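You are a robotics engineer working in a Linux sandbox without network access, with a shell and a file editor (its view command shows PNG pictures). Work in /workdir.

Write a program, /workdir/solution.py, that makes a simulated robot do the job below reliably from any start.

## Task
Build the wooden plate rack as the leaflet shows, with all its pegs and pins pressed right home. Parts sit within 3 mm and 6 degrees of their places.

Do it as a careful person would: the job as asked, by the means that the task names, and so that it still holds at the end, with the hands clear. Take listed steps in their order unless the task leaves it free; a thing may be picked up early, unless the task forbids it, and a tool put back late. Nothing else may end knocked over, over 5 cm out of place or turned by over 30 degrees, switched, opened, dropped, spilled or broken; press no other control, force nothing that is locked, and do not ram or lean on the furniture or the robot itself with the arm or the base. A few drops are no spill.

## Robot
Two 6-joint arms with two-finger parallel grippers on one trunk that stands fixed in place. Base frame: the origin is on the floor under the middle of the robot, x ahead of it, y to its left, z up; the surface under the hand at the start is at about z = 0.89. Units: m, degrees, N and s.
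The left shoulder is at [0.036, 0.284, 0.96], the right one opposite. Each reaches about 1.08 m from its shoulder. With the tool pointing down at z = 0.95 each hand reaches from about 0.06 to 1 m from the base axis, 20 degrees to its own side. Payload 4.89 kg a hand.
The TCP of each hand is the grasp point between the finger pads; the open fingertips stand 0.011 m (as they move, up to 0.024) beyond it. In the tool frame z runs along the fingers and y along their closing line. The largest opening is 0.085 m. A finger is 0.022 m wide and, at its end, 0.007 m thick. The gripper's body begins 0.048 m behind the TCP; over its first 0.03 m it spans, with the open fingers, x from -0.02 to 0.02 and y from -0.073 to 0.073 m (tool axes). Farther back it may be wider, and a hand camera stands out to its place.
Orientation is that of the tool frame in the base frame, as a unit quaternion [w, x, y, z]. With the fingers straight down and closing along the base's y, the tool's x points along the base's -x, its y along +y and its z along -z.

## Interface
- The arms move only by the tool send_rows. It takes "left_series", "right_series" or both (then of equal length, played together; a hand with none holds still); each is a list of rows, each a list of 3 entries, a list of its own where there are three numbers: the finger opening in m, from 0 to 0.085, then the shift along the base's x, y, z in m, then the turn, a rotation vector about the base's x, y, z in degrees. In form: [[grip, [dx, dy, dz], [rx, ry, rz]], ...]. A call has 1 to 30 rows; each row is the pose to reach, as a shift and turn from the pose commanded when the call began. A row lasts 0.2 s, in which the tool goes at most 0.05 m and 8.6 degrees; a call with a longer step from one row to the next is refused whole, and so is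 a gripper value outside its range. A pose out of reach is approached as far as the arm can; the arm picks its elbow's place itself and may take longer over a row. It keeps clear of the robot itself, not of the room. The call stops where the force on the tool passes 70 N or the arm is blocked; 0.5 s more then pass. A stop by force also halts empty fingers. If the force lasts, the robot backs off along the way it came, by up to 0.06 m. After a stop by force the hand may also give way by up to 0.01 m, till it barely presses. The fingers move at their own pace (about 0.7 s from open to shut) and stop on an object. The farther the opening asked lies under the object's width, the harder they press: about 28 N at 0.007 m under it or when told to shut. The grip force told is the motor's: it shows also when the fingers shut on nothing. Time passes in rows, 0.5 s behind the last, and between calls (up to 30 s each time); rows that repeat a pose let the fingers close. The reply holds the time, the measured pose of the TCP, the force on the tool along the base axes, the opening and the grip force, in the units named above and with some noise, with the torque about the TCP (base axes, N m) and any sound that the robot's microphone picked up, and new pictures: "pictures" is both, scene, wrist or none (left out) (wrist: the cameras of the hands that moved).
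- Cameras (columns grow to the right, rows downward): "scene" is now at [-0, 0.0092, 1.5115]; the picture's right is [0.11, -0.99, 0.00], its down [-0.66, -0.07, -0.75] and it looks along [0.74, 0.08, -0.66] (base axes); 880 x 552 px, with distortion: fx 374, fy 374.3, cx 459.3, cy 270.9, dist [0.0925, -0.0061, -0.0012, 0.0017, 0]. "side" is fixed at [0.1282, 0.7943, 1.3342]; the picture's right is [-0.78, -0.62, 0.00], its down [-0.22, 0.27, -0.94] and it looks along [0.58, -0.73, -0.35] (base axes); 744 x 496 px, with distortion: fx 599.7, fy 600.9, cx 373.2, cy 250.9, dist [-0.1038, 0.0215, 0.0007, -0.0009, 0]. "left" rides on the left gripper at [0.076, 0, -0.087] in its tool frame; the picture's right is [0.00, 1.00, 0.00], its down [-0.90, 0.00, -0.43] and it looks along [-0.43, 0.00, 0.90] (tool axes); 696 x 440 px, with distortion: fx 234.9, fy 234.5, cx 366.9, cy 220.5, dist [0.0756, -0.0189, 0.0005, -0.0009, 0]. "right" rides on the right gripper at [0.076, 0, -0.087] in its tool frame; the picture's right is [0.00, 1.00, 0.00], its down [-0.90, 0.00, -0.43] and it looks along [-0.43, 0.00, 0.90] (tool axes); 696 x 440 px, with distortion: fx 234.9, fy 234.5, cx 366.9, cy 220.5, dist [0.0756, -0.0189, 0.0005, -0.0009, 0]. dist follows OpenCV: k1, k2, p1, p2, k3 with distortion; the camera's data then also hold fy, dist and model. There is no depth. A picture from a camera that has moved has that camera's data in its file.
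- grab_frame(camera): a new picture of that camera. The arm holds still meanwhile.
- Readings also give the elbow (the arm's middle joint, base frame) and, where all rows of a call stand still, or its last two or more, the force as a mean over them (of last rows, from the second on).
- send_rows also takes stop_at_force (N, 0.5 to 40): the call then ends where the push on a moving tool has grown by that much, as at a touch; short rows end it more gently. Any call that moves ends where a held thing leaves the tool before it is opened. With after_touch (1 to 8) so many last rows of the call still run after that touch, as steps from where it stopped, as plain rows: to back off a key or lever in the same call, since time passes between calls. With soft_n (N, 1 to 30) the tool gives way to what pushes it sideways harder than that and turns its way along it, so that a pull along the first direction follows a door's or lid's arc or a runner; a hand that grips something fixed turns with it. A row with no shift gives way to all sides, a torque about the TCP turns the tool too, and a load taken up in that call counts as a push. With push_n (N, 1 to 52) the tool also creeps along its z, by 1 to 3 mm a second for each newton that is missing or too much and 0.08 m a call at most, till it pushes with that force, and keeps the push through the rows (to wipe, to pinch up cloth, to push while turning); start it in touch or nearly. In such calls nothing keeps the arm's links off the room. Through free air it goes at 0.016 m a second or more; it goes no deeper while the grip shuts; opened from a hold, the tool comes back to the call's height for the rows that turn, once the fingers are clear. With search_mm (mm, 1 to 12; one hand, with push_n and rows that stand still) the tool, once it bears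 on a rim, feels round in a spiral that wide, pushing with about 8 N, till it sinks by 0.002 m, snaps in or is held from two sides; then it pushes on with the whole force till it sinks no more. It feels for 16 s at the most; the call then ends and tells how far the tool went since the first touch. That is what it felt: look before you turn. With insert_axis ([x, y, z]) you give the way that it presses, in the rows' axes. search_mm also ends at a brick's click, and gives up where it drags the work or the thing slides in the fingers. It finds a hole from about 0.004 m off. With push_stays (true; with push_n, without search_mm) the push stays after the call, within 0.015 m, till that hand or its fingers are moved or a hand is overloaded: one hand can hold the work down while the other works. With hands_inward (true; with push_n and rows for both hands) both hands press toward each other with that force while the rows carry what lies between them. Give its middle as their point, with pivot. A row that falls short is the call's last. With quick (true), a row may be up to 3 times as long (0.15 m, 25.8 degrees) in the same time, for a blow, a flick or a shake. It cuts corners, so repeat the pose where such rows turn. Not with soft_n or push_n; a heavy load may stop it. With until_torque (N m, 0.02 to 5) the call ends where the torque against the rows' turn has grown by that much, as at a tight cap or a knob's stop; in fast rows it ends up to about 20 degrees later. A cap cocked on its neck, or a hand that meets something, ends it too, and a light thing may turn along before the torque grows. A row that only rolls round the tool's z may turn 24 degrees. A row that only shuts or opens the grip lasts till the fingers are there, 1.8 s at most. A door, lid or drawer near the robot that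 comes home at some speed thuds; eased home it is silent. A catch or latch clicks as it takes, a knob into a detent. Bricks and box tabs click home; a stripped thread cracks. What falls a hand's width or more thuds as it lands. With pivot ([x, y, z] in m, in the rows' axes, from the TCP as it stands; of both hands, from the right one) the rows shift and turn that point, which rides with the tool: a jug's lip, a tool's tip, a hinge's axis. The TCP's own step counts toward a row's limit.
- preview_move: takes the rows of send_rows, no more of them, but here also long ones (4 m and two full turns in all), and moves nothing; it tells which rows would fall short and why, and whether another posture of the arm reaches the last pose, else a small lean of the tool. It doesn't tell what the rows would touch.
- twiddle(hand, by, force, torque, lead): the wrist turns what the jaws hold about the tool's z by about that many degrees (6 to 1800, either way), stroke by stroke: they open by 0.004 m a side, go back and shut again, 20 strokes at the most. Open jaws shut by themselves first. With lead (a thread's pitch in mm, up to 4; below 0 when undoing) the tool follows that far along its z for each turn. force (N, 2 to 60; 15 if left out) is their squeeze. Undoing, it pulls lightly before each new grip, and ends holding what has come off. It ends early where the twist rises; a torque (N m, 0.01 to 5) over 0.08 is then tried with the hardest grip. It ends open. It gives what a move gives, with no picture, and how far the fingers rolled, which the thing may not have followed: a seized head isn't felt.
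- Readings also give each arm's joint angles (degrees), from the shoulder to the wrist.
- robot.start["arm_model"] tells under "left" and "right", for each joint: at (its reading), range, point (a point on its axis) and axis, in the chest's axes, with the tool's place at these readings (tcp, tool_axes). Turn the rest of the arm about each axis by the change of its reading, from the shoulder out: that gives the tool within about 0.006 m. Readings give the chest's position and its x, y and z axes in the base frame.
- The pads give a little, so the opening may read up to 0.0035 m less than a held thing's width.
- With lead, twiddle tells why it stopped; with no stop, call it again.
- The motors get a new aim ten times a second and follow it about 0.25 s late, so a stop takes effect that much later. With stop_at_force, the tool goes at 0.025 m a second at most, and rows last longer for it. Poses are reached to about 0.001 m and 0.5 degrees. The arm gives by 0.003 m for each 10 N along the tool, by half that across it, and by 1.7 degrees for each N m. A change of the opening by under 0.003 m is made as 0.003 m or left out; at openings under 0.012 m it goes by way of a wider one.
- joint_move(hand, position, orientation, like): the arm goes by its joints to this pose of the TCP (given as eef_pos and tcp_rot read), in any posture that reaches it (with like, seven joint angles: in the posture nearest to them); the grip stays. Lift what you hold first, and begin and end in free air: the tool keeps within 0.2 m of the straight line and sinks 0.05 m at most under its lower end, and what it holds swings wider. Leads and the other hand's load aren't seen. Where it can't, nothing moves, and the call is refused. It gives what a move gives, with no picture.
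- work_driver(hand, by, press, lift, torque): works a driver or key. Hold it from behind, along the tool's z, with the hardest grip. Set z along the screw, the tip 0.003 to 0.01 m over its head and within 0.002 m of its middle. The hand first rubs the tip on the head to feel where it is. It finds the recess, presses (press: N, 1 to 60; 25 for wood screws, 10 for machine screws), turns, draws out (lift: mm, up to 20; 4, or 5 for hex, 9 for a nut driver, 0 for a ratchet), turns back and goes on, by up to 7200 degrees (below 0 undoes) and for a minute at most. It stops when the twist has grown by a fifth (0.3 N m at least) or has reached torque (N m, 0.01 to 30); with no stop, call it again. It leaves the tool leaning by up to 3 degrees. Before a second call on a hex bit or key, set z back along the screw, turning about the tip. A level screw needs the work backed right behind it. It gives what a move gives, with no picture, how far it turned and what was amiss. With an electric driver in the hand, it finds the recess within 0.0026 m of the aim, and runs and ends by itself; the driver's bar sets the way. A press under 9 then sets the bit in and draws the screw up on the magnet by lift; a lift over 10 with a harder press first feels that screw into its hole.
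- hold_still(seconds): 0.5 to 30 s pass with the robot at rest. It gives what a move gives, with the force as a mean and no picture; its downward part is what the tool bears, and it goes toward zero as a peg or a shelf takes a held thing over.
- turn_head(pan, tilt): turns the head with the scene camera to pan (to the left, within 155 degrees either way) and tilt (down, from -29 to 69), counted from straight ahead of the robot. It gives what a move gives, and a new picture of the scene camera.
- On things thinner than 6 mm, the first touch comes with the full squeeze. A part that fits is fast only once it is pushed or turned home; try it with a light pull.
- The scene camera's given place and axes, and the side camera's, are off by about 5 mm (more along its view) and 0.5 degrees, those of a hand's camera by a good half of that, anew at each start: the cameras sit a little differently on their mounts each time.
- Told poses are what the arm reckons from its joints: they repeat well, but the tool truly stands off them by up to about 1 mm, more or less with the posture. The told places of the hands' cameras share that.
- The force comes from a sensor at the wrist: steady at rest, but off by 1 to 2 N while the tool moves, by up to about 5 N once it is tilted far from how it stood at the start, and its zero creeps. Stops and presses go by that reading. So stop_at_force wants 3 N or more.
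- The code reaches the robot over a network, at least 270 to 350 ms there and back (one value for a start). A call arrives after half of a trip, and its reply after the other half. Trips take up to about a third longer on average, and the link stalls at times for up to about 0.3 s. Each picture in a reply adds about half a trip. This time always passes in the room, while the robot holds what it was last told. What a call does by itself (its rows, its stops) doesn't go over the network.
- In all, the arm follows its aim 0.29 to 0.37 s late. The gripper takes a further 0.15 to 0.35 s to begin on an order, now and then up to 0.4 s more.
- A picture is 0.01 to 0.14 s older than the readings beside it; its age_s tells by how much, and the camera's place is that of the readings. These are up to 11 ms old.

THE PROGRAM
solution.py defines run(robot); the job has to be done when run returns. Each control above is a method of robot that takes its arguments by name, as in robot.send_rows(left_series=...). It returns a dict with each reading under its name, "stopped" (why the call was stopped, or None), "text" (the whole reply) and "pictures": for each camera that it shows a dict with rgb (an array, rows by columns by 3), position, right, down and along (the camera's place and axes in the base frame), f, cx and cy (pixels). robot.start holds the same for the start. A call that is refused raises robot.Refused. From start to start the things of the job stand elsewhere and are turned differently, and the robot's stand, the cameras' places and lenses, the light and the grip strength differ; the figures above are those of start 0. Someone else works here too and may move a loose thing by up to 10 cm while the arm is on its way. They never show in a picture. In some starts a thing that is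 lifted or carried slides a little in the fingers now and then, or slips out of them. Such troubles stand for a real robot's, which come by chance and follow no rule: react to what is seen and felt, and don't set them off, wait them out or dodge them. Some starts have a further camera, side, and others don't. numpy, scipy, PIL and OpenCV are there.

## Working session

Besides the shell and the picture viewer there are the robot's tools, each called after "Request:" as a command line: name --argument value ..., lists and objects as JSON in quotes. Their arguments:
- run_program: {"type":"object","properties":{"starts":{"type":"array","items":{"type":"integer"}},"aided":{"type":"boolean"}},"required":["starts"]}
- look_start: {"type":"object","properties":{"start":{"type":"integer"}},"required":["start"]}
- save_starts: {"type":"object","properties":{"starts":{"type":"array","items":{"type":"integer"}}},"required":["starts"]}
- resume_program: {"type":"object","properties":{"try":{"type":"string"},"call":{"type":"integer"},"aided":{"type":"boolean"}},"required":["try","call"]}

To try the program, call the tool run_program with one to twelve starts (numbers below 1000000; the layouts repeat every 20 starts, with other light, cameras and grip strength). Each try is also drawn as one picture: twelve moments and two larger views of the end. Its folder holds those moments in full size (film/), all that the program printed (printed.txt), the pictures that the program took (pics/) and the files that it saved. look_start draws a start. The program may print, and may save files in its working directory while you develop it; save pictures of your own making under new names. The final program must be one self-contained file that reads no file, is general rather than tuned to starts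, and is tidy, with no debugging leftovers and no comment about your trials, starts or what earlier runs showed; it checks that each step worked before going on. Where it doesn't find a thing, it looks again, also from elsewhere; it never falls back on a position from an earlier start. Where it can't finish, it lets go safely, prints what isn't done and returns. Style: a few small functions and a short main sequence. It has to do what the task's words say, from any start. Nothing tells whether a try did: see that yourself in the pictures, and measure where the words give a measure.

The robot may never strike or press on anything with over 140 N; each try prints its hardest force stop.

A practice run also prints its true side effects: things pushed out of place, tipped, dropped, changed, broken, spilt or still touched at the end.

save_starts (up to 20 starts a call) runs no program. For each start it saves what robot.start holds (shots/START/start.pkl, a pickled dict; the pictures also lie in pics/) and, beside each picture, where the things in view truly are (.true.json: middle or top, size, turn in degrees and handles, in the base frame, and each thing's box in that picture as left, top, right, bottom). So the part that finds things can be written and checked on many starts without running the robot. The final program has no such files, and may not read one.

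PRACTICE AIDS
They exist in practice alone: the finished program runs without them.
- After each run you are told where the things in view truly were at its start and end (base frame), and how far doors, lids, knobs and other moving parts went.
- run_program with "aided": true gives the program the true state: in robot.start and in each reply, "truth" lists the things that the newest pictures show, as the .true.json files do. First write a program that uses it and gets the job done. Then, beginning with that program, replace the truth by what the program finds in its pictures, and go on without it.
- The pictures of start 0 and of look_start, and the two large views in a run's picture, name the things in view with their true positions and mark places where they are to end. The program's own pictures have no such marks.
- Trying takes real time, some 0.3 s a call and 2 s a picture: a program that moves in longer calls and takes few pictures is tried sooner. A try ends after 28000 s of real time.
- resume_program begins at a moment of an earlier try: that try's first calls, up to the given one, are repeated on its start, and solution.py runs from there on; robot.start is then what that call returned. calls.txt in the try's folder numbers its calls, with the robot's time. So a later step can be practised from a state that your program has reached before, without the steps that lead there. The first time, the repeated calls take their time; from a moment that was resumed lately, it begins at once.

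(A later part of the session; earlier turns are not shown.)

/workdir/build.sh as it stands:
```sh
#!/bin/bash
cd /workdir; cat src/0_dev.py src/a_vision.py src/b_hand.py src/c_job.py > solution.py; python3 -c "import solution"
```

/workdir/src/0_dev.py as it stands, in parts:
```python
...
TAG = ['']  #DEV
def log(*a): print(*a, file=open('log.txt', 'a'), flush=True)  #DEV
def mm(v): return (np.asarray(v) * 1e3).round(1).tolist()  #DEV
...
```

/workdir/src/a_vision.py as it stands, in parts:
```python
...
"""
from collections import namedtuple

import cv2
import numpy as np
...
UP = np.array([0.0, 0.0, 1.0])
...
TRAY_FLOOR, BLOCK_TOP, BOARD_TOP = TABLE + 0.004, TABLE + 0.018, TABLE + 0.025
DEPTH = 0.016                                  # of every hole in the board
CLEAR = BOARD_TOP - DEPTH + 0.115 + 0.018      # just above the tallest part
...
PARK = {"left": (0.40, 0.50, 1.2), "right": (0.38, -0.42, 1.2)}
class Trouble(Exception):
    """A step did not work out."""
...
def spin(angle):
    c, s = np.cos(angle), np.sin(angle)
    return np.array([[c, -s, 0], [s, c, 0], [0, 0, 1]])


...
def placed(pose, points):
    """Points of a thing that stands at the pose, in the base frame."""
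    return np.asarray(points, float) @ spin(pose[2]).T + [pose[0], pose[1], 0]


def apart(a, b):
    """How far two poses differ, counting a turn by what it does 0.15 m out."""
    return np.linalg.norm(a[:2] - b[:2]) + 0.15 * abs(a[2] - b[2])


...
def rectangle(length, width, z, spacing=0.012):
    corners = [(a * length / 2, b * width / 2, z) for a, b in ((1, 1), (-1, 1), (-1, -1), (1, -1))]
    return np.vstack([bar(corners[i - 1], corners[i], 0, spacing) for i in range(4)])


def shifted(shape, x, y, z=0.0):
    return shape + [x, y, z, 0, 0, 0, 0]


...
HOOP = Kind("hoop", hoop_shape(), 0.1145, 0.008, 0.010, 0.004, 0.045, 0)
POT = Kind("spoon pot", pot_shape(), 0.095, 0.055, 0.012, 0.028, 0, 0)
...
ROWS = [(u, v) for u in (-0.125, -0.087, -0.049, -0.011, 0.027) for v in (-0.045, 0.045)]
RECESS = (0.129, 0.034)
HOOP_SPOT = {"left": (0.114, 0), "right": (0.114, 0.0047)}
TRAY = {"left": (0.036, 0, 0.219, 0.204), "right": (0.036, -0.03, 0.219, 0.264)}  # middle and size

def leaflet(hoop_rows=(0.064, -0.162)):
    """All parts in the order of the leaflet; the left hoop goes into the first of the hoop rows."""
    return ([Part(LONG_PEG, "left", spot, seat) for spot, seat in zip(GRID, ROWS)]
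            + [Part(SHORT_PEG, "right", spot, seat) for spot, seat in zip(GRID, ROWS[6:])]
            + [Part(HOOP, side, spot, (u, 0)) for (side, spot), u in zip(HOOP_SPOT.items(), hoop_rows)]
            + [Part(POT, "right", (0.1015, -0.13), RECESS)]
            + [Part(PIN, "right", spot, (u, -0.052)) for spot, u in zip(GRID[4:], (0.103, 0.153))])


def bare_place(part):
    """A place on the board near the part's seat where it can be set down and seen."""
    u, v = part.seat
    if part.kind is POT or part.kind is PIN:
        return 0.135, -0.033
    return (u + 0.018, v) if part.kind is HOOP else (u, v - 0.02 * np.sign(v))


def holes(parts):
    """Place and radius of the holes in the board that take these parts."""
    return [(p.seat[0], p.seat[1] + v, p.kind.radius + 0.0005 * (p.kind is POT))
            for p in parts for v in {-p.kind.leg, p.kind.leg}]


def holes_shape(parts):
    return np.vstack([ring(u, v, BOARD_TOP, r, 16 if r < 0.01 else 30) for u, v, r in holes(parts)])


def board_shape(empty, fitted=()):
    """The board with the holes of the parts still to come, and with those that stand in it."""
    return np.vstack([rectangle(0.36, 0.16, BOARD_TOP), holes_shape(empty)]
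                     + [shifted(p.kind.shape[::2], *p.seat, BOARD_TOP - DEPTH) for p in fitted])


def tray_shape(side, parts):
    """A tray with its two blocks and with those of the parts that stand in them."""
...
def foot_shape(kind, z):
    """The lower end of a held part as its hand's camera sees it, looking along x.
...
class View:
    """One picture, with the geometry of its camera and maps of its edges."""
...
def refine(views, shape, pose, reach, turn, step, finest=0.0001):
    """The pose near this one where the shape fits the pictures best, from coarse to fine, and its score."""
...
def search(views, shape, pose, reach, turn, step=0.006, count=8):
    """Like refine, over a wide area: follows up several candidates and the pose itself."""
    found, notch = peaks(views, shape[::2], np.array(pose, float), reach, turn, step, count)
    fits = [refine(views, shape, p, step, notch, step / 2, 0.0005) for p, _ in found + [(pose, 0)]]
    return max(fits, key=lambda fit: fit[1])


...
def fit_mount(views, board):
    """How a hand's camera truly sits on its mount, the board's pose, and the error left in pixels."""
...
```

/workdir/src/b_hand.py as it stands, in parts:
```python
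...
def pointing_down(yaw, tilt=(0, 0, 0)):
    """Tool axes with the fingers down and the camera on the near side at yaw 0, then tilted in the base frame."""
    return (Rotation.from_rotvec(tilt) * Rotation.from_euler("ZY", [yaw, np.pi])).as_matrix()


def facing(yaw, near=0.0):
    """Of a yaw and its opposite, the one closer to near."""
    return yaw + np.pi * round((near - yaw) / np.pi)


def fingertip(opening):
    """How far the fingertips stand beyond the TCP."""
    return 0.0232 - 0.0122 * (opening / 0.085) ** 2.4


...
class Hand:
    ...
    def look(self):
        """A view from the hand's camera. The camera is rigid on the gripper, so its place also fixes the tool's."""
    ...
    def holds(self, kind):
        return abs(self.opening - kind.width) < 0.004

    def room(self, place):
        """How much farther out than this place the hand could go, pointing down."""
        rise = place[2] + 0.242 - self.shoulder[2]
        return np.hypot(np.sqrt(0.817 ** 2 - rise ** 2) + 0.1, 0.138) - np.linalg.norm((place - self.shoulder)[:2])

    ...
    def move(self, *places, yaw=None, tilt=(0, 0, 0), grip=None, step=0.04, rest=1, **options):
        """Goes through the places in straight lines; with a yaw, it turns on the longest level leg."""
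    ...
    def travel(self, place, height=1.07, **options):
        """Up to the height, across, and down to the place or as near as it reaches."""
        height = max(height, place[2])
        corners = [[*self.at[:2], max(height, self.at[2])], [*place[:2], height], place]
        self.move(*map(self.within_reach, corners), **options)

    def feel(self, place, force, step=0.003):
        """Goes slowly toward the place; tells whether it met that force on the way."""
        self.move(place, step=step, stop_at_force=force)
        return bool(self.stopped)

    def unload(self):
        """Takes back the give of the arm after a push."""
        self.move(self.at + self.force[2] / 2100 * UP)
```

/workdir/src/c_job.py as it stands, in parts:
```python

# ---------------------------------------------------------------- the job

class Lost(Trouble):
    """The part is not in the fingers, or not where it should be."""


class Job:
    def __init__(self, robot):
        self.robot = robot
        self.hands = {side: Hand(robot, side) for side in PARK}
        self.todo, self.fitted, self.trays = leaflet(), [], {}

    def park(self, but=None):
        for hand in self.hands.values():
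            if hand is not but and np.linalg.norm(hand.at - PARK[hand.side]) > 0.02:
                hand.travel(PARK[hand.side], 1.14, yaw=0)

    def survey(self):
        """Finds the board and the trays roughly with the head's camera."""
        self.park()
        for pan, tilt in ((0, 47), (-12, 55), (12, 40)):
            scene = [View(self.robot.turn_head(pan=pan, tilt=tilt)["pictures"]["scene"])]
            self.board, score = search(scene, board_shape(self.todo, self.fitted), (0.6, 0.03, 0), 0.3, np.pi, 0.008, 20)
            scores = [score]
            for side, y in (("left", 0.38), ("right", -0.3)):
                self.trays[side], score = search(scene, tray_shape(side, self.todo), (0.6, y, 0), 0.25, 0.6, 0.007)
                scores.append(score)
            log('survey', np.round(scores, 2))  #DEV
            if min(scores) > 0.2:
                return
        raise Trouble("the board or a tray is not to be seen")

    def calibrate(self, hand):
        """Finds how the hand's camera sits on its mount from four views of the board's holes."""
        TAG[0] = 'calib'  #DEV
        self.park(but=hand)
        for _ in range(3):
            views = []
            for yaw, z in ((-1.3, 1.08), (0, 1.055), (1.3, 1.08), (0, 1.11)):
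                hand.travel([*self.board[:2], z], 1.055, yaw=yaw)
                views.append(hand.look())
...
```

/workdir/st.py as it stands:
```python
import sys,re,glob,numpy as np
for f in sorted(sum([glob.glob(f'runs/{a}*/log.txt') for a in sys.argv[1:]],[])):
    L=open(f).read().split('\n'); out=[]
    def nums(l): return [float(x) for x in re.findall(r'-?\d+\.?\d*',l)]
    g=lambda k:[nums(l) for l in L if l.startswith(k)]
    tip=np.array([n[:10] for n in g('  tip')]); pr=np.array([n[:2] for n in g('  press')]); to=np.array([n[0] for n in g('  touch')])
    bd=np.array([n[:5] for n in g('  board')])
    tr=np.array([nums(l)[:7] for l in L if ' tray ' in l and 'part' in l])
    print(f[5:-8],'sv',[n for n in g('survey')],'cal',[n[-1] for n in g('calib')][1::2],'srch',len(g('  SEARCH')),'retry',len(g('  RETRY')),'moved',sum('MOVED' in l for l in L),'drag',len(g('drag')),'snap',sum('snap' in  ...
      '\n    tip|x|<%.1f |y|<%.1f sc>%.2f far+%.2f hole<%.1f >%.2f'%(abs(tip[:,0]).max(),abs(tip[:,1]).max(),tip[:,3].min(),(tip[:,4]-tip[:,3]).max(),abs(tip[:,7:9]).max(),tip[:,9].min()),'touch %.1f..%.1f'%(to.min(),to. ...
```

```bash
cd /workdir && python3 - <<'E'
def sub(path, a, b):
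    s=open(path).read(); assert s.count(a)==1,(path,a,s.count(a)); open(path,'w').write(s.replace(a,b))
A,B,C='src/a_vision.py','src/b_hand.py','src/c_job.py'
sub(B,'return abs(self.opening - kind.width) < 0.004','return self.grip == 0 and abs(self.opening - kind.width) < 0.004')
sub(B,'''    def unload(self):
        """Takes back the give of the arm after a push."""
        self.move(self.at + self.force[2] / 2100 * UP)
''','''    def release(self):
        """Takes back the give of the arm after a push, and opens the fingers a little."""
        self.move(self.at + self.force[2] / 2100 * UP)
        self.move(grip=min(0.085, self.opening + 0.016))
''')
open(C,'w').write('''

# ---------------------------------------------------------------- the job

class Job:
    def __init__(self, robot):
        self.robot = robot
        self.hands = {side: Hand(robot, side) for side in PARK}
        self.todo, self.fitted = leaflet(), []
        self.board, self.trays = None, {}
        self.tip = None  # the lower end of the held part, in tool axes

    def park(self, but=None):
        for hand in self.hands.values():
            if hand is not but and np.linalg.norm(hand.at - PARK[hand.side]) > 0.02:
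                hand.travel(PARK[hand.side], 1.15, yaw=0)

    def survey(self):
        """Finds the board and the trays roughly with the head's camera."""
        self.park()
        for pan, tilt in ((0, 47), (-12, 55), (12, 40)):
            scene = [View(self.robot.turn_head(pan=pan, tilt=tilt)["pictures"]["scene"])]
            self.board, score = search(scene, board_shape(self.todo, self.fitted), (0.6, 0.03, 0), 0.3, np.pi, 0.008, 20)
            scores = [score]
            for side, y in (("left", 0.38), ("right", -0.3)):
                self.trays[side], score = search(scene, tray_shape(side, self.todo), (0.6, y, 0), 0.25, 0.6, 0.007)
                scores.append(score)
            log('survey', np.round(scores, 2))  #DEV
            if min(scores) > 0.18:
                return
        raise Trouble("the board or a tray is not to be seen")

    def calibrate(self, hand):
        """Finds how the hand's camera sits on its mount from four views of the board's holes."""
        TAG[0] = 'calib'  #DEV
        self.park(but=hand)
        for _ in range(3):
            views = []
            for yaw, z in ((-1.3, 1.08), (0, 1.055), (1.3, 1.08), (0, 1.11)):
                hand.travel([*self.board[:2], z], 1.055, yaw=yaw)
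                views.append(hand.look())
            self.board, _ = search(views[-1:], board_shape(self.todo), self.board, 0.11, np.pi)
            hand.mount, board, error = fit_mount(views, self.board)
            if error < 0.6:
                self.board = board
                return
            self.survey()
        raise Trouble("the board's holes are not to be seen")

    def share_hoops(self):
        """Gives the right hand the hoop row that it reaches more easily."""
        self.todo = leaflet(sorted(HOOP_ROWS, key=lambda u: self.hands["right"].room(placed(self.board, [u, 0, 1.1]))))

    def track_board(self, hand):
        """Finds the board anew; tells whether it is where it was thought to be."""
        view, before = [hand.look()], self.board
        rough, _ = search(view, board_shape(self.todo, self.fitted), before, 0.11, 0.5)
        self.board, score = refine(view, board_shape(self.todo), rough, 0.002, 0.01, 0.0007)
        log('  board', mm(self.board[:2] - before[:2]), np.degrees(self.board[2] - before[2]).round(2), '%.2f %.2f' % (_, score), 'MOVED' if apart(self.board, before) > 0.005 else '')  #DEV
        if score < 0.15:
            self.survey()
        return score >= 0.15 and apart(self.board, before) < 0.005

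    def shortfall(self, board):
        """By how much the worst seat would lie beyond its hand's easy reach with the board at this pose."""
        return max(0.012 - self.hands[p.side].room(placed(board, [*p.seat, CLEAR + p.kind.height - p.kind.bite]))
                   for p in self.todo)

    def tray_gap(self, board):
        rim, gaps = placed(board, rectangle(0.36, 0.16, 0)[:, :3]), []
        for side, tray in self.trays.items():
            on_tray = ((rim - [*tray[:2], 0]) @ spin(tray[2]))[:, :2]
            gaps.append((abs(on_tray - TRAY[side][:2]) - np.array(TRAY[side][2:]) / 2).max(axis=1).min())
        return min(gaps)

    def board_shift(self):
        """The shortest slide that brings all seats well within reach and keeps the board off the trays."""
        gap = min(0.03, self.tray_gap(self.board)) - 0.002
        shifts = [np.array([x, y, 0]) for x in np.arange(0, -0.25, -0.005) for y in np.arange(-0.15, 0.15, 0.005)]
        for shift in sorted(shifts, key=np.linalg.norm):
            if self.shortfall(self.board + shift) < -0.005 and all(
                    self.tray_gap(self.board + share * shift) > gap for share in (0.25, 0.5, 0.75, 1)):
                return shift
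        raise Trouble("there is no room for the board within reach")

    def draw_board(self):
        """Slides the board nearer with a free hand: by the wall beside its recess, or by the pot once that is in."""
        TAG[0] = 'drag'  #DEV
        handle, span = [RECESS[0], 0.0702, BOARD_TOP - 0.011 + fingertip(0.025)], 0.032
        if any(part.kind is POT for part in self.fitted):
            handle, span = [*RECESS, BOARD_TOP - DEPTH + POT.height - POT.bite], 0.085
        free = [hand for hand in self.hands.values() if not hand.holds(self.todo[0].kind)]
        hand = max(free, key=lambda hand: hand.room(placed(self.board, handle)))
        self.park(but=hand)
        hand.travel(placed(self.board, [*handle[:2], 1.07]), yaw=facing(self.board[2]), grip=span)
        if not self.track_board(hand):
            return
        shift, place = self.board_shift(), placed(self.board, handle)
        if hand.room(place) < 0:
            raise Trouble("the board is out of reach")
        hand.move(place + 0.04 * UP, yaw=facing(self.board[2]), step=0.02)
        if not hand.feel(place, 6):
            hand.move(grip=0.0)
            log('drag', hand.side, mm(shift), 'w', hand.opening)  #DEV
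            if hand.opening > 0.012:
                hand.move(hand.at + shift, step=0.008)
                self.board = self.board + shift
            hand.move(grip=span)
        hand.travel([*self.board[:2], 1.1], yaw=0)
        self.track_board(hand)

    def find(self, hand, part):
        """Looks down on the part until it stays put; gives its pose, with the yaw at which to grip it."""
        kind, shape = part.kind, tray_shape(part.side, self.todo)
        standing, pose = shifted(kind.shape, 0, 0, TRAY_FLOOR), on(self.trays[part.side], part.spot)
        for _ in range(5):
            hand.travel([*pose[:2], 1.08], yaw=grip_yaw(kind, pose), grip=0.06)
            TAG[0] = 'pick ' + kind.name  #DEV
            view, before = [hand.look()], pose
            rough, _ = search(view, shape, self.trays[part.side], 0.11, 0.5)
            self.trays[part.side], score = refine(view, shape, rough, 0.002, 0.01, 0.0007)
            pose = on(self.trays[part.side], part.spot)
            if kind is POT:
                pose, seen = search(view, standing, (*before[:2], pose[2]), 0.12, 0)
            else:
                _, seen = refine(view, standing, pose, 0.002, 0, 0.001)
            log(kind.name, 'tray', mm(pose[:2] - before[:2]), np.degrees(pose[2] - before[2]).round(1), '%.2f' % score, 'part', [0, 0], '%.2f' % seen, 'slack', mm(hand.slack))  #DEV
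            if score < 0.2 or seen < 0.17:
                self.survey()
                pose = on(self.trays[part.side], part.spot)
            elif apart(pose, before) < 0.01:
                return pose
        raise Trouble(f"a {kind.name} is not to be found")

    def pick(self, hand, part):
        """Grips the part at its top and lifts it out; tells whether it is held."""
        kind, pose = part.kind, self.find(hand, part)
        foot = np.array([*pose[:2], TRAY_FLOOR])
        hand.move(foot + (kind.height + 0.03) * UP, yaw=grip_yaw(kind, pose), grip=min(0.085, kind.width + 0.03))
        if not hand.feel(foot + (kind.height - kind.bite) * UP, 6, 0.005):
            hand.move(grip=0.0)
        if not hand.holds(kind):
            hand.release()
            return False
        self.tip = (foot - hand.at) @ hand.axes * [1, 0, 1]
        hand.move(hand.at + 0.025 * UP, step=0.007, rest=0)
        return hand.holds(kind)

    def carry(self, hand, part):
        """Brings the part over a bare place near its seat; tells whether it is still held and the board is there."""
        place = placed(self.board, [*bare_place(part), CLEAR]) + self.tip[2] * UP
        hand.travel(place, yaw=facing(grip_yaw(part.kind, self.board)))
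        TAG[0] = 'over ' + part.kind.name  #DEV
        return self.track_board(hand) and hand.holds(part.kind)

    def aim(self, hand, part, place, height):
        """Holds the part upright with its end at that height over a place on the board; tells whether it got there."""
        yaw = facing(grip_yaw(part.kind, self.board), hand.yaw)
        tilt = -np.arctan2(self.tip[0], self.tip[2]) * (abs(self.tip[0]) > 0.003) * pointing_down(yaw)[:, 1]
        goal = placed(self.board, [*place, BOARD_TOP + height]) - pointing_down(yaw, tilt) @ self.tip
        hand.move([*goal[:2], hand.at[2]], yaw=yaw, tilt=tilt, step=0.006)
        hand.move([*goal[:2], min(hand.at[2], goal[2] + 0.025)], rest=0)
        return not hand.feel(goal, 5, 0.005)

    def sight(self, hand, part):
        """Looks where the part's lower end and its hole are; gives how far that end was from where it was thought."""
        TAG[0] = 'gauge ' + part.kind.name  #DEV
        view = [hand.look()]
        end = hand.at + hand.axes @ self.tip
        near, far = (refine(view, foot_shape(part.kind, end[2]), (*end[:2], hand.yaw), reach, 0, 0.0005)
                     for reach in (0.002, (0.03, 0.004)))
        pose, _ = far if far[1] > near[1] + 0.04 else near
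        self.tip = ([*pose[:2], end[2]] - hand.at) @ hand.axes
        board, seen = refine(view, holes_shape([part]), self.board, 0.002, 0, 0.0005)
        log('  tip', mm(self.tip), '%.2f %.2f' % (near[1], far[1]), 'far', mm((far[0] - near[0]) @ hand.axes)[:2], 'hole', mm((board - self.board) @ hand.axes)[:2], '%.2f' % seen)  #DEV
        if seen > 0.3:
            self.board = board
        return np.linalg.norm(pose[:2] - end[:2])

    def gauge(self, hand, part):
        """Finds how the part sits in the fingers, by sight and by touching the board with it; tells whether it could."""
        for _ in range(3):
            if not self.aim(hand, part, bare_place(part), 0.01):
                hand.move(hand.at + 0.005 * UP)
                break
            if self.sight(hand, part) < 0.003:
                break
        touched = hand.feel(hand.at - 0.03 * UP, 4, 0.002)
        error = BOARD_TOP - (hand.at + hand.axes @ self.tip)[2]
        log('  touch', touched, mm(error), hand.force)  #DEV
        hand.move(hand.at + 0.01 * UP)
        if not touched or abs(error) > 0.025:
            return False
        self.tip = self.tip + error * UP @ hand.axes
        self.sight(hand, part)
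        return hand.holds(part.kind)

    def insert(self, hand, part):
        """Pushes the held part into its hole; tells whether it went in."""
        self.aim(hand, part, part.seat, 0.008)
        mouth = placed(self.board, [*part.seat, BOARD_TOP]) - hand.axes @ self.tip
        hand.move(mouth + 0.004 * UP)
        bears = hand.feel(mouth - (DEPTH + 0.004) * UP, 9 if part.kind.press else 6)
        log('  in', mm(mouth[2] - hand.at[2]), 'xy', mm(hand.at[:2] - mouth[:2]), hand.force, bears)  #DEV
        if hand.at[2] > mouth[2] - 0.004:
            hand.move(rest=2, push_n=12 if part.kind.press else 8, search_mm=2, insert_axis=[0, 0, -1])
            log('  SEARCH', mm(mouth[2] - hand.at[2]), 'xy', mm(hand.at[:2] - mouth[:2]), hand.force)  #DEV
        if 0.004 < mouth[2] - hand.at[2] < DEPTH - 0.002:
            hand.feel([*hand.at[:2], mouth[2] - DEPTH - 0.006], 15)
        log('  pushed', mm(mouth[2] - hand.at[2]), hand.force)  #DEV
        return bears and mouth[2] - hand.at[2] > 0.01

    def press(self, hand, part):
        """Presses on the part's top with the fingertips, and makes sure by its height that it is home."""
        kind, span = part.kind, 0.048 * (part.kind is POT)
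        home = placed(self.board, [*part.seat, BOARD_TOP - DEPTH + kind.height + fingertip(span)])
        hand.move([*hand.at[:2], home[2] + 0.022])
        hand.move(home + 0.02 * UP, yaw=hand.yaw, grip=span, rest=4)
        if not hand.feel(home - 0.008 * UP, 4, 0.004):
            raise Trouble(f"a {kind.name} does not stand in its hole")
        touch = hand.at[2] - home[2]  #DEV
        for force in (kind.press, 1.5 * kind.press):
            if force:
                hand.move(rest=8, push_n=force)
            proud = hand.at[2] - home[2]
            log('  press', mm(touch), mm(proud), hand.force)  #DEV
            if proud < (0.002 if force else 0.003):
                return hand.move(home + 0.03 * UP, step=0.01)
        raise Trouble(f"a {kind.name} stands {proud * 1000:.0f} mm proud")

    def fit(self, part):
        """Takes one part from its tray to its seat; a step that fails starts over from how things then are."""
        hand = self.hands[part.side]
        for _ in range(10):
            if self.shortfall(self.board) > 0.004:
                self.draw_board()
                continue
            self.park(but=hand)
            held = hand.holds(part.kind) or self.pick(hand, part)
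            if held and self.carry(hand, part) and self.gauge(hand, part) and self.insert(hand, part):
                hand.release()
                self.press(hand, part)
                return self.fitted.append(self.todo.pop(0))
            log('  RETRY')  #DEV
        raise Trouble(f"a {part.kind.name} does not get into its hole")

    def let_go(self):
        """Stands a held part back on its tray and opens both hands."""
        part = self.todo[0]
        hand = self.hands[part.side]
        if hand.holds(part.kind) and self.tip is not None:
            pose = on(self.trays[part.side], part.spot)
            down = np.array([*pose[:2], TRAY_FLOOR]) - pointing_down(grip_yaw(part.kind, pose)) @ self.tip
            hand.travel(down + 0.04 * UP, 1.15, yaw=grip_yaw(part.kind, pose))
            hand.feel(down, 6)
            if hand.at[2] > down[2] + 0.008:
                hand.move(rest=2, push_n=8, search_mm=3)
        for hand in self.hands.values():
            hand.release()


def run(robot):
    job = Job(robot)
    try:
        job.survey()
        job.calibrate(job.hands["right"])
        job.calibrate(job.hands["left"])
        job.share_hoops()
        while job.todo:
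            job.fit(job.todo[0])
        print("The rack is built.")
    except (Trouble, robot.Refused) as trouble:
        print(f"Stopped, as {trouble}. Not fitted: {', '.join(part.kind.name for part in job.todo)}.")
        with suppress(Trouble, robot.Refused):
            job.let_go()
    with suppress(Trouble, robot.Refused):
        job.park()
''')
sub(A,'from collections import namedtuple\n','from collections import namedtuple\nfrom contextlib import suppress\n')
sub(A,'''def apart(a, b):''','''def on(pose, spot):
    """The pose of a spot on a thing that stands at the pose."""
    return placed(pose, [*spot, 0]) + [0, 0, pose[2]]


def apart(a, b):''')
sub(A,'RECESS = (0.129, 0.034)\n','HOOP_ROWS = (0.064, -0.162)\nRECESS = (0.129, 0.034)\n')
sub(A,'hoop_rows=(0.064, -0.162)','hoop_rows=HOOP_ROWS')
sub(A,'''def bare_place(part):''','''def grip_yaw(kind, pose):
    """The hand's yaw for a part of this kind on a tray or board at the pose."""
    return pose[2] + np.pi / 2 * (kind is HOOP)


def bare_place(part):''')
E
./build.sh; sed -i 's/^import sys,re,glob,numpy as np/import sys,re,glob,numpy as np/' st.py
```

```text
(no output)
```

Request:
run_program --starts '[40,41,42,43,45,46,47,49]'

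```text
start 40: the program ran to its end; ended at 966 s after 467 calls; force stops 0; side effects: none; picture: runs/012_start40/film.png
truly, at the start (base frame, m): plate rack board middle [0.68, 0.107, 0.902], turned -13.0 degrees; steel hoop middle [0.785, 0.433, 0.952], turned -6.0 degrees; steel hoop middle [0.81, -0.195, 0.951], turned 0.0 degrees; steel spoon pot middle [0.798, -0.33, 0.941], turned -90.0 degrees; long peg middle [0.64, 0.514, 0.951], turned -96.0 degrees; long peg middle [0.633, 0.448, 0.951], turned -96.0 degrees; long peg middle [0.627, 0.382, 0.951], turned -96.0 degrees; long peg middle [0.717, 0.506, 0.951], turned -96.0 degrees; long peg middle [0.71, 0.44, 0.951], turned -96.0 degrees; long peg middle [0.703, 0.375, 0.951], turned -96.0 degrees; short peg middle [0.658, -0.134, 0.929], turned -90.0 degrees; short peg middle [0.658, -0.2, 0.929], turned -90.0 degrees; short peg middle [0.658, -0.266, 0.929], turned -90.0 degrees; short peg middle [0.735, -0.134, 0.929], turned -90.0 degrees; green-tipped pin middle [0.735, -0.2, 0.946], turned -90.0 degrees; green-tipped pin middle [0.735, -0.266, 0.946], turned -90.0 degrees
truly, at the end (base frame, m): plate rack board middle [0.581, 0.052, 0.902], turned -13.0 degrees; steel hoop middle [0.643, 0.037, 0.957], turned -13.0 degrees; steel hoop middle [0.424, 0.09, 0.957], turned -13.0 degrees; steel spoon pot middle [0.714, 0.055, 0.946], turned -103.0 degrees; long peg middle [0.449, 0.037, 0.956], turned -102.0 degrees; long peg middle [0.47, 0.125, 0.956], turned -103.0 degrees; long peg middle [0.486, 0.028, 0.956], turned -104.0 degrees; long peg middle [0.507, 0.116, 0.956], turned -103.0 degrees; long peg middle [0.523, 0.02, 0.956], turned -103.0 degrees; long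 peg middle [0.544, 0.107, 0.956], turned -72.0 degrees; short peg middle [0.56, 0.011, 0.934], turned -104.0 degrees; short peg middle [0.581, 0.098, 0.934], turned -103.0 degrees; short peg middle [0.597, 0.002, 0.934], turned -103.0 degrees; short peg middle [0.618, 0.089, 0.934], turned -94.0 degrees; green-tipped pin middle [0.669, -0.023, 0.951], turned -104.0 degrees; green-tipped pin middle [0.717, -0.034, 0.951], turned -104.0 degrees
The rack is built.

start 41: the program ran to its end; ended at 911 s after 439 calls; force stops 0; side effects: none; picture: runs/012_start41/film.png
truly, at the start (base frame, m): plate rack board middle [0.505, 0.096, 0.902], turned -16.0 degrees; steel hoop middle [0.63, 0.409, 0.952], turned -11.0 degrees; steel hoop middle [0.66, -0.195, 0.951], turned 0.0 degrees; steel spoon pot middle [0.648, -0.33, 0.941], turned -90.0 degrees; long peg middle [0.494, 0.504, 0.951], turned -101.0 degrees; long peg middle [0.481, 0.439, 0.951], turned -101.0 degrees; long peg middle [0.468, 0.374, 0.951], turned -101.0 degrees; long peg middle [0.57, 0.489, 0.951], turned -101.0 degrees; long peg middle [0.557, 0.424, 0.951], turned -101.0 degrees; long peg middle [0.544, 0.359, 0.951], turned -101.0 degrees; short peg middle [0.508, -0.134, 0.929], turned -90.0 degrees; short peg middle [0.508, -0.2, 0.929], turned -90.0 degrees; short peg middle [0.508, -0.266, 0.929], turned -90.0 degrees; short peg middle [0.585, -0.134, 0.929], turned -90.0 degrees; green-tipped pin middle [0.585, -0.2, 0.946], turned -90.0 degrees; green-tipped pin middle [0.585, -0.266, 0.946], turned -90.0 degrees
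truly, at the end (base frame, m): plate rack board middle [0.505, 0.096, 0.902], turned -16.0 degrees; steel hoop middle [0.566, 0.078, 0.957], turned -16.0 degrees; steel hoop middle [0.349, 0.14, 0.957], turned -16.0 degrees; steel spoon pot middle [0.637, 0.094, 0.946], turned -105.0 degrees; long peg middle [0.372, 0.087, 0.956], turned -106.0 degrees; long peg middle [0.397, 0.173, 0.956], turned -106.0 degrees; long peg middle [0.408, 0.076, 0.956], turned -119.0 degrees; long peg middle [0.433, 0.163, 0.956], turned -106.0 degrees; long peg middle [0.445, 0.066, 0.956], turned -107.0 degrees; long peg middle [0.47, 0.152, 0.956], turned -111.0 degrees; short peg middle [0.481, 0.055, 0.934], turned -106.0 degrees; short peg middle [0.506, 0.142, 0.934], turned -106.0 degrees; short peg middle [0.518, 0.045, 0.934], turned -133.0 degrees; short peg middle [0.543, 0.131, 0.934], turned -132.0 degrees; green-tipped pin middle [0.589, 0.017, 0.951], turned -129.0 degrees; green-tipped pin middle [0.637, 0.003, 0.951], turned -106.0 degrees
The rack is built.

start 42: the program ran to its end; ended at 927 s after 461 calls; force stops 0; side effects: none; picture: runs/012_start42/film.png
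truly, at the start (base frame, m): plate rack board middle [0.609, -0.042, 0.902], turned -166.0 degrees; steel hoop middle [0.74, 0.26, 0.952], turned -14.0 degrees; steel hoop middle [0.76, -0.345, 0.951], turned 0.0 degrees; steel spoon pot middle [0.748, -0.48, 0.941], turned -90.0 degrees; long peg middle [0.608, 0.36, 0.951], turned -104.0 degrees; long peg middle [0.593, 0.296, 0.951], turned -104.0 degrees; long peg middle [0.577, 0.232, 0.951], turned -104.0 degrees; long peg middle [0.683, 0.342, 0.951], turned -104.0 degrees; long peg middle [0.667, 0.278, 0.951], turned -104.0 degrees; long peg middle [0.652, 0.214, 0.951], turned -104.0 degrees; short peg middle [0.608, -0.284, 0.929], turned -90.0 degrees; short peg middle [0.608, -0.35, 0.929], turned -90.0 degrees; short peg middle [0.608, -0.416, 0.929], turned -90.0 degrees; short peg middle [0.685, -0.284, 0.929], turned -90.0 degrees; green-tipped pin middle [0.685, -0.35, 0.946], turned -90.0 degrees; green-tipped pin middle [0.685, -0.416, 0.946], turned -90.0 degrees
truly, at the end (base frame, m): plate rack board middle [0.582, -0.023, 0.902], turned -170.0 degrees; steel hoop middle [0.741, 0.007, 0.957], turned -170.0 degrees; steel hoop middle [0.519, -0.034, 0.957], turned -170.0 degrees; steel spoon pot middle [0.462, -0.08, 0.946], turned -80.0 degrees; long peg middle [0.697, 0.044, 0.956], turned -79.0 degrees; long peg middle [0.713, -0.044, 0.956], turned -80.0 degrees; long peg middle [0.659, 0.037, 0.956], turned -78.0 degrees; long peg middle [0.675, -0.051, 0.956], turned -80.0 degrees; long peg middle [0.622, 0.03, 0.956], turned -79.0 degrees; long peg middle [0.638, -0.058, 0.956], turned -80.0 degrees; short peg middle [0.584, 0.024, 0.934], turned -80.0 degrees; short peg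 middle [0.6, -0.065, 0.934], turned -55.0 degrees; short peg middle [0.547, 0.017, 0.934], turned -80.0 degrees; short peg middle [0.563, -0.072, 0.934], turned -79.0 degrees; green-tipped pin middle [0.471, 0.01, 0.951], turned -79.0 degrees; green-tipped pin middle [0.422, 0.002, 0.951], turned -80.0 degrees
The rack is built.

start 43: the program ran to its end; ended at 908 s after 460 calls; force stops 0; side effects: none; picture: runs/012_start43/film.png
truly, at the start (base frame, m): plate rack board middle [0.592, -0.051, 0.902], turned -173.0 degrees; steel hoop middle [0.732, 0.36, 0.952], turned 9.0 degrees; steel hoop middle [0.76, -0.295, 0.951], turned 0.0 degrees; steel spoon pot middle [0.748, -0.43, 0.941], turned -90.0 degrees; long peg middle [0.572, 0.402, 0.951], turned -81.0 degrees; long peg middle [0.582, 0.337, 0.951], turned -81.0 degrees; long peg middle [0.592, 0.272, 0.951], turned -81.0 degrees; long peg middle [0.648, 0.414, 0.951], turned -81.0 degrees; long peg middle [0.658, 0.349, 0.951], turned -81.0 degrees; long peg middle [0.668, 0.283, 0.951], turned -81.0 degrees; short peg middle [0.608, -0.234, 0.929], turned -90.0 degrees; short peg middle [0.608, -0.3, 0.929], turned -90.0 degrees; short peg middle [0.608, -0.366, 0.929], turned -90.0 degrees; short peg middle [0.685, -0.234, 0.929], turned -90.0 degrees; green-tipped pin middle [0.685, -0.3, 0.946], turned -90.0 degrees; green-tipped pin middle [0.685, -0.366, 0.946], turned -90.0 degrees
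truly, at the end (base frame, m): plate rack board middle [0.56, -0.039, 0.902], turned -178.0 degrees; steel hoop middle [0.721, -0.032, 0.957], turned -178.0 degrees; steel hoop middle [0.496, -0.042, 0.957], turned -178.0 degrees; steel spoon pot middle [0.433, -0.078, 0.946], turned -87.0 degrees; long peg middle [0.683, 0.011, 0.956], turned -88.0 degrees; long peg middle [0.687, -0.078, 0.956], turned -87.0 degrees; long peg middle [0.645, 0.01, 0.956], turned -107.0 degrees; long peg middle [0.649, -0.08, 0.956], turned -87.0 degrees; long peg middle [0.607, 0.008, 0.956], turned -72.0 degrees; long peg middle [0.611, -0.082, 0.956], turned -88.0 degrees; short peg middle [0.569, 0.007, 0.934], turned -87.0 degrees; short peg middle [0.573, -0.083, 0.934], turned -87.0 degrees; short peg middle [0.531, 0.005, 0.934], turned -88.0 degrees; short peg middle [0.535, -0.085, 0.934], turned -87.0 degrees; green-tipped pin middle [0.455, 0.009, 0.951], turned -88.0 degrees; green-tipped pin middle [0.405, 0.007, 0.951], turned -88.0 degrees
The rack is built.

start 45: the program ran to its end; ended at 886 s after 442 calls; force stops 0; side effects: none; picture: runs/012_start45/film.png
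truly, at the start (base frame, m): plate rack board middle [0.495, 0.027, 0.902], turned 2.0 degrees; steel hoop middle [0.637, 0.348, 0.952], turned 2.0 degrees; steel hoop middle [0.66, -0.295, 0.951], turned 0.0 degrees; steel spoon pot middle [0.648, -0.43, 0.941], turned -90.0 degrees; long peg middle [0.483, 0.408, 0.951], turned -88.0 degrees; long peg middle [0.485, 0.342, 0.951], turned -88.0 degrees; long peg middle [0.488, 0.276, 0.951], turned -88.0 degrees; long peg middle [0.559, 0.411, 0.951], turned -88.0 degrees; long peg middle [0.562, 0.345, 0.951], turned -88.0 degrees; long peg middle [0.565, 0.279, 0.951], turned -88.0 degrees; short peg middle [0.508, -0.234, 0.929], turned -90.0 degrees; short peg middle [0.508, -0.3, 0.929], turned -90.0 degrees; short peg middle [0.508, -0.366, 0.929], turned -90.0 degrees; short peg middle [0.585, -0.234, 0.929], turned -90.0 degrees; green-tipped pin middle [0.585, -0.3, 0.946], turned -90.0 degrees; green-tipped pin middle [0.585, -0.366, 0.946], turned -90.0 degrees
truly, at the end (base frame, m): plate rack board middle [0.495, 0.027, 0.902], turned 2.0 degrees; steel hoop middle [0.559, 0.029, 0.957], turned -177.0 degrees; steel hoop middle [0.333, 0.02, 0.957], turned -178.0 degrees; steel spoon pot middle [0.622, 0.067, 0.946], turned -88.0 degrees; long peg middle [0.372, -0.023, 0.956], turned -88.0 degrees; long peg middle [0.368, 0.067, 0.956], turned -87.0 degrees; long peg middle [0.41, -0.022, 0.956], turned -86.0 degrees; long peg middle [0.406, 0.068, 0.956], turned -88.0 degrees; long peg middle [0.448, -0.02, 0.956], turned -88.0 degrees; long peg middle [0.444, 0.07, 0.956], turned -87.0 degrees; short peg middle [0.486, -0.019, 0.934], turned -88.0 degrees; short peg middle [0.482, 0.071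, 0.934], turned -88.0 degrees; short peg middle [0.524, -0.017, 0.934], turned -88.0 degrees; short peg middle [0.52, 0.073, 0.934], turned -88.0 degrees; green-tipped pin middle [0.6, -0.021, 0.951], turned -88.0 degrees; green-tipped pin middle [0.65, -0.019, 0.951], turned -87.0 degrees
The rack is built.

start 46: the program ran to its end; ended at 915 s after 447 calls; force stops 0; side effects: none; picture: runs/012_start46/film.png
truly, at the start (base frame, m): plate rack board middle [0.615, 0.158, 0.902], turned 8.0 degrees; steel hoop middle [0.698, 0.394, 0.952], turned 0.0 degrees; steel hoop middle [0.71, -0.245, 0.951], turned 0.0 degrees; steel spoon pot middle [0.698, -0.38, 0.941], turned -90.0 degrees; long peg middle [0.547, 0.461, 0.951], turned -90.0 degrees; long peg middle [0.546, 0.395, 0.951], turned -90.0 degrees; long peg middle [0.546, 0.329, 0.951], turned -90.0 degrees; long peg middle [0.624, 0.46, 0.951], turned -90.0 degrees; long peg middle [0.623, 0.394, 0.951], turned -90.0 degrees; long peg middle [0.623, 0.328, 0.951], turned -90.0 degrees; short peg middle [0.558, -0.184, 0.929], turned -90.0 degrees; short peg middle [0.558, -0.25, 0.929], turned -90.0 degrees; short peg middle [0.558, -0.316, 0.929], turned -90.0 degrees; short peg middle [0.635, -0.184, 0.929], turned -90.0 degrees; green-tipped pin middle [0.635, -0.25, 0.946], turned -90.0 degrees; green-tipped pin middle [0.635, -0.316, 0.946], turned -90.0 degrees
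truly, at the end (base frame, m): plate rack board middle [0.532, 0.072, 0.902], turned 8.0 degrees; steel hoop middle [0.595, 0.081, 0.957], turned -172.0 degrees; steel hoop middle [0.371, 0.05, 0.957], turned -172.0 degrees; steel spoon pot middle [0.654, 0.124, 0.946], turned -82.0 degrees; long peg middle [0.414, 0.01, 0.956], turned -82.0 degrees; long peg middle [0.402, 0.1, 0.956], turned -82.0 degrees; long peg middle [0.452, 0.016, 0.956], turned -82.0 degrees; long peg middle [0.439, 0.105, 0.956], turned -82.0 degrees; long peg middle [0.489, 0.021, 0.956], turned -82.0 degrees; long peg middle [0.477, 0.11, 0.956], turned -82.0 degrees; short peg middle [0.527, 0.026, 0.934], turned -82.0 degrees; short peg middle [0.515, 0.115, 0.934], turned -82.0 degrees; short peg middle [0.564, 0.031, 0.934], turned -82.0 degrees; short peg middle [0.552, 0.12, 0.934], turned -82.0 degrees; green-tipped pin middle [0.641, 0.035, 0.951], turned -82.0 degrees; green-tipped pin middle [0.69, 0.042, 0.951], turned -80.0 degrees
The rack is built.

start 47: the program ran to its end; ended at 857 s after 440 calls; force stops 0; side effects: none; picture: runs/012_start47/film.png
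truly, at the start (base frame, m): plate rack board middle [0.505, 0.09, 0.902], turned -9.0 degrees; steel hoop middle [0.644, 0.351, 0.952], turned -3.0 degrees; steel hoop middle [0.66, -0.245, 0.951], turned 0.0 degrees; steel spoon pot middle [0.648, -0.38, 0.941], turned -90.0 degrees; long peg middle [0.496, 0.425, 0.951], turned -93.0 degrees; long peg middle [0.493, 0.359, 0.951], turned -93.0 degrees; long peg middle [0.489, 0.293, 0.951], turned -93.0 degrees; long peg middle [0.573, 0.421, 0.951], turned -93.0 degrees; long peg middle [0.57, 0.355, 0.951], turned -93.0 degrees; long peg middle [0.566, 0.289, 0.951], turned -93.0 degrees; short peg middle [0.508, -0.184, 0.929], turned -90.0 degrees; short peg middle [0.508, -0.25, 0.929], turned -90.0 degrees; short peg middle [0.508, -0.316, 0.929], turned -90.0 degrees; short peg middle [0.585, -0.184, 0.929], turned -90.0 degrees; green-tipped pin middle [0.585, -0.25, 0.946], turned -90.0 degrees; green-tipped pin middle [0.585, -0.316, 0.946], turned -90.0 degrees
truly, at the end (base frame, m): plate rack board middle [0.505, 0.09, 0.902], turned -9.0 degrees; steel hoop middle [0.568, 0.079, 0.957], turned -9.0 degrees; steel hoop middle [0.345, 0.115, 0.957], turned -9.0 degrees; steel spoon pot middle [0.636, 0.103, 0.946], turned -99.0 degrees; long peg middle [0.375, 0.065, 0.956], turned -99.0 degrees; long peg middle [0.389, 0.154, 0.956], turned -99.0 degrees; long peg middle [0.413, 0.059, 0.956], turned -99.0 degrees; long peg middle [0.427, 0.148, 0.956], turned -99.0 degrees; long peg middle [0.45, 0.053, 0.956], turned -99.0 degrees; long peg middle [0.464, 0.142, 0.956], turned -99.0 degrees; short peg middle [0.488, 0.047, 0.934], turned -99.0 degrees; short peg middle [0.502, 0.136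, 0.934], turned -99.0 degrees; short peg middle [0.525, 0.041, 0.934], turned -99.0 degrees; short peg middle [0.539, 0.13, 0.934], turned -99.0 degrees; green-tipped pin middle [0.599, 0.022, 0.951], turned -100.0 degrees; green-tipped pin middle [0.648, 0.015, 0.951], turned -97.0 degrees
The rack is built.

start 49: the program ran to its end; ended at 924 s after 441 calls; force stops 0; side effects: none; picture: runs/012_start49/film.png
truly, at the start (base frame, m): plate rack board middle [0.541, 0.02, 0.902], turned -45.0 degrees; steel hoop middle [0.645, 0.344, 0.952], turned 2.0 degrees; steel hoop middle [0.66, -0.295, 0.951], turned 0.0 degrees; steel spoon pot middle [0.648, -0.43, 0.941], turned -90.0 degrees; long peg middle [0.491, 0.406, 0.951], turned -88.0 degrees; long peg middle [0.493, 0.34, 0.951], turned -88.0 degrees; long peg middle [0.495, 0.274, 0.951], turned -88.0 degrees; long peg middle [0.568, 0.408, 0.951], turned -88.0 degrees; long peg middle [0.57, 0.342, 0.951], turned -88.0 degrees; long peg middle [0.572, 0.276, 0.951], turned -88.0 degrees; short peg middle [0.508, -0.234, 0.929], turned -90.0 degrees; short peg middle [0.508, -0.3, 0.929], turned -90.0 degrees; short peg middle [0.508, -0.366, 0.929], turned -90.0 degrees; short peg middle [0.585, -0.234, 0.929], turned -90.0 degrees; green-tipped pin middle [0.585, -0.3, 0.946], turned -90.0 degrees; green-tipped pin middle [0.585, -0.366, 0.946], turned -90.0 degrees
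truly, at the end (base frame, m): plate rack board middle [0.541, 0.02, 0.902], turned -45.0 degrees; steel hoop middle [0.427, 0.136, 0.957], turned -45.0 degrees; steel hoop middle [0.586, -0.025, 0.957], turned -45.0 degrees; steel spoon pot middle [0.655, -0.046, 0.946], turned -134.0 degrees; long peg middle [0.421, 0.077, 0.956], turned -135.0 degrees; long peg middle [0.485, 0.141, 0.956], turned -135.0 degrees; long peg middle [0.448, 0.05, 0.956], turned -135.0 degrees; long peg middle [0.512, 0.114, 0.956], turned -107.0 degrees; long peg middle [0.475, 0.023, 0.956], turned -135.0 degrees; long peg middle [0.538, 0.087, 0.956], turned -134.0 degrees; short peg middle [0.501, -0.003, 0.934], turned -135.0 degrees; short peg middle [0.565, 0.06, 0.934], turned -147.0 degrees; short peg middle [0.528, -0.03, 0.934], turned -136.0 degrees; short peg middle [0.592, 0.033, 0.934], turned -136.0 degrees; green-tipped pin middle [0.577, -0.089, 0.951], turned -136.0 degrees; green-tipped pin middle [0.612, -0.125, 0.951], turned -135.0 degrees
The rack is built.
```

```bash
cd /workdir && cp solution.py keep_v4.py && cp -r src old/src_v4 && python3 st.py 012
```

```text
012_start40 sv [[0.52, 0.34, 0.43]] cal [0.18] srch 4 retry 1 moved 0 drag 1 snap 12 thud 0 
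    tip|x|<1.5 |y|<2.6 sc>0.07 far+0.03 hole<0.9 >0.33 touch -0.6..0.7 proud -0.3..0.9 board>0.17 0.25 tray>0.32 part>0.35
012_start41 sv [[0.56, 0.35, 0.43]] cal [0.19] srch 2 retry 0 moved 0 drag 0 snap 12 thud 0 
    tip|x|<1.2 |y|<1.1 sc>0.15 far+0.00 hole<0.7 >0.36 touch -0.6..0.7 proud -0.5..1.8 board>0.18 0.26 tray>0.37 part>0.35
012_start42 sv [[0.53, 0.34, 0.41]] cal [0.16] srch 2 retry 0 moved 2 drag 2 snap 12 thud 0 
    tip|x|<2.1 |y|<0.7 sc>0.07 far+0.02 hole<0.6 >0.32 touch -7.1..5.8 proud -0.4..0.7 board>0.19 0.31 tray>0.30 part>0.31
012_start43 sv [[0.58, 0.38, 0.43]] cal [0.16] srch 2 retry 0 moved 2 drag 2 snap 12 thud 0 
    tip|x|<1.4 |y|<0.9 sc>0.14 far+0.00 hole<0.7 >0.35 touch -0.2..0.6 proud -1.4..0.9 board>0.14 0.29 tray>0.34 part>0.29
012_start45 sv [[0.54, 0.37, 0.4]] cal [0.24] srch 1 retry 0 moved 0 drag 0 snap 12 thud 0 
    tip|x|<1.0 |y|<0.8 sc>0.16 far+0.00 hole<0.9 >0.38 touch -0.2..0.1 proud -0.6..1.4 board>0.17 0.27 tray>0.37 part>0.33
012_start46 sv [[0.53, 0.35, 0.42]] cal [0.21] srch 1 retry 0 moved 0 drag 1 snap 12 thud 0 
    tip|x|<2.2 |y|<0.8 sc>0.17 far+0.00 hole<0.9 >0.36 touch -0.3..0.3 proud -0.2..1.0 board>0.17 0.26 tray>0.36 part>0.38
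012_start47 sv [[0.58, 0.36, 0.44]] cal [0.16] srch 4 retry 0 moved 0 drag 0 snap 12 thud 0 
    tip|x|<1.3 |y|<1.8 sc>0.17 far+0.03 hole<1.1 >0.35 touch -0.4..1.1 proud -0.6..0.6 board>0.17 0.28 tray>0.37 part>0.28
012_start49 sv [[0.47, 0.36, 0.4]] cal [0.28] srch 5 retry 0 moved 0 drag 0 snap 12 thud 0 
    tip|x|<1.8 |y|<1.1 sc>0.17 far+0.00 hole<1.1 >0.34 touch -0.4..6.4 proud -0.9..1.0 board>0.17 0.27 tray>0.35 part>0.34
```

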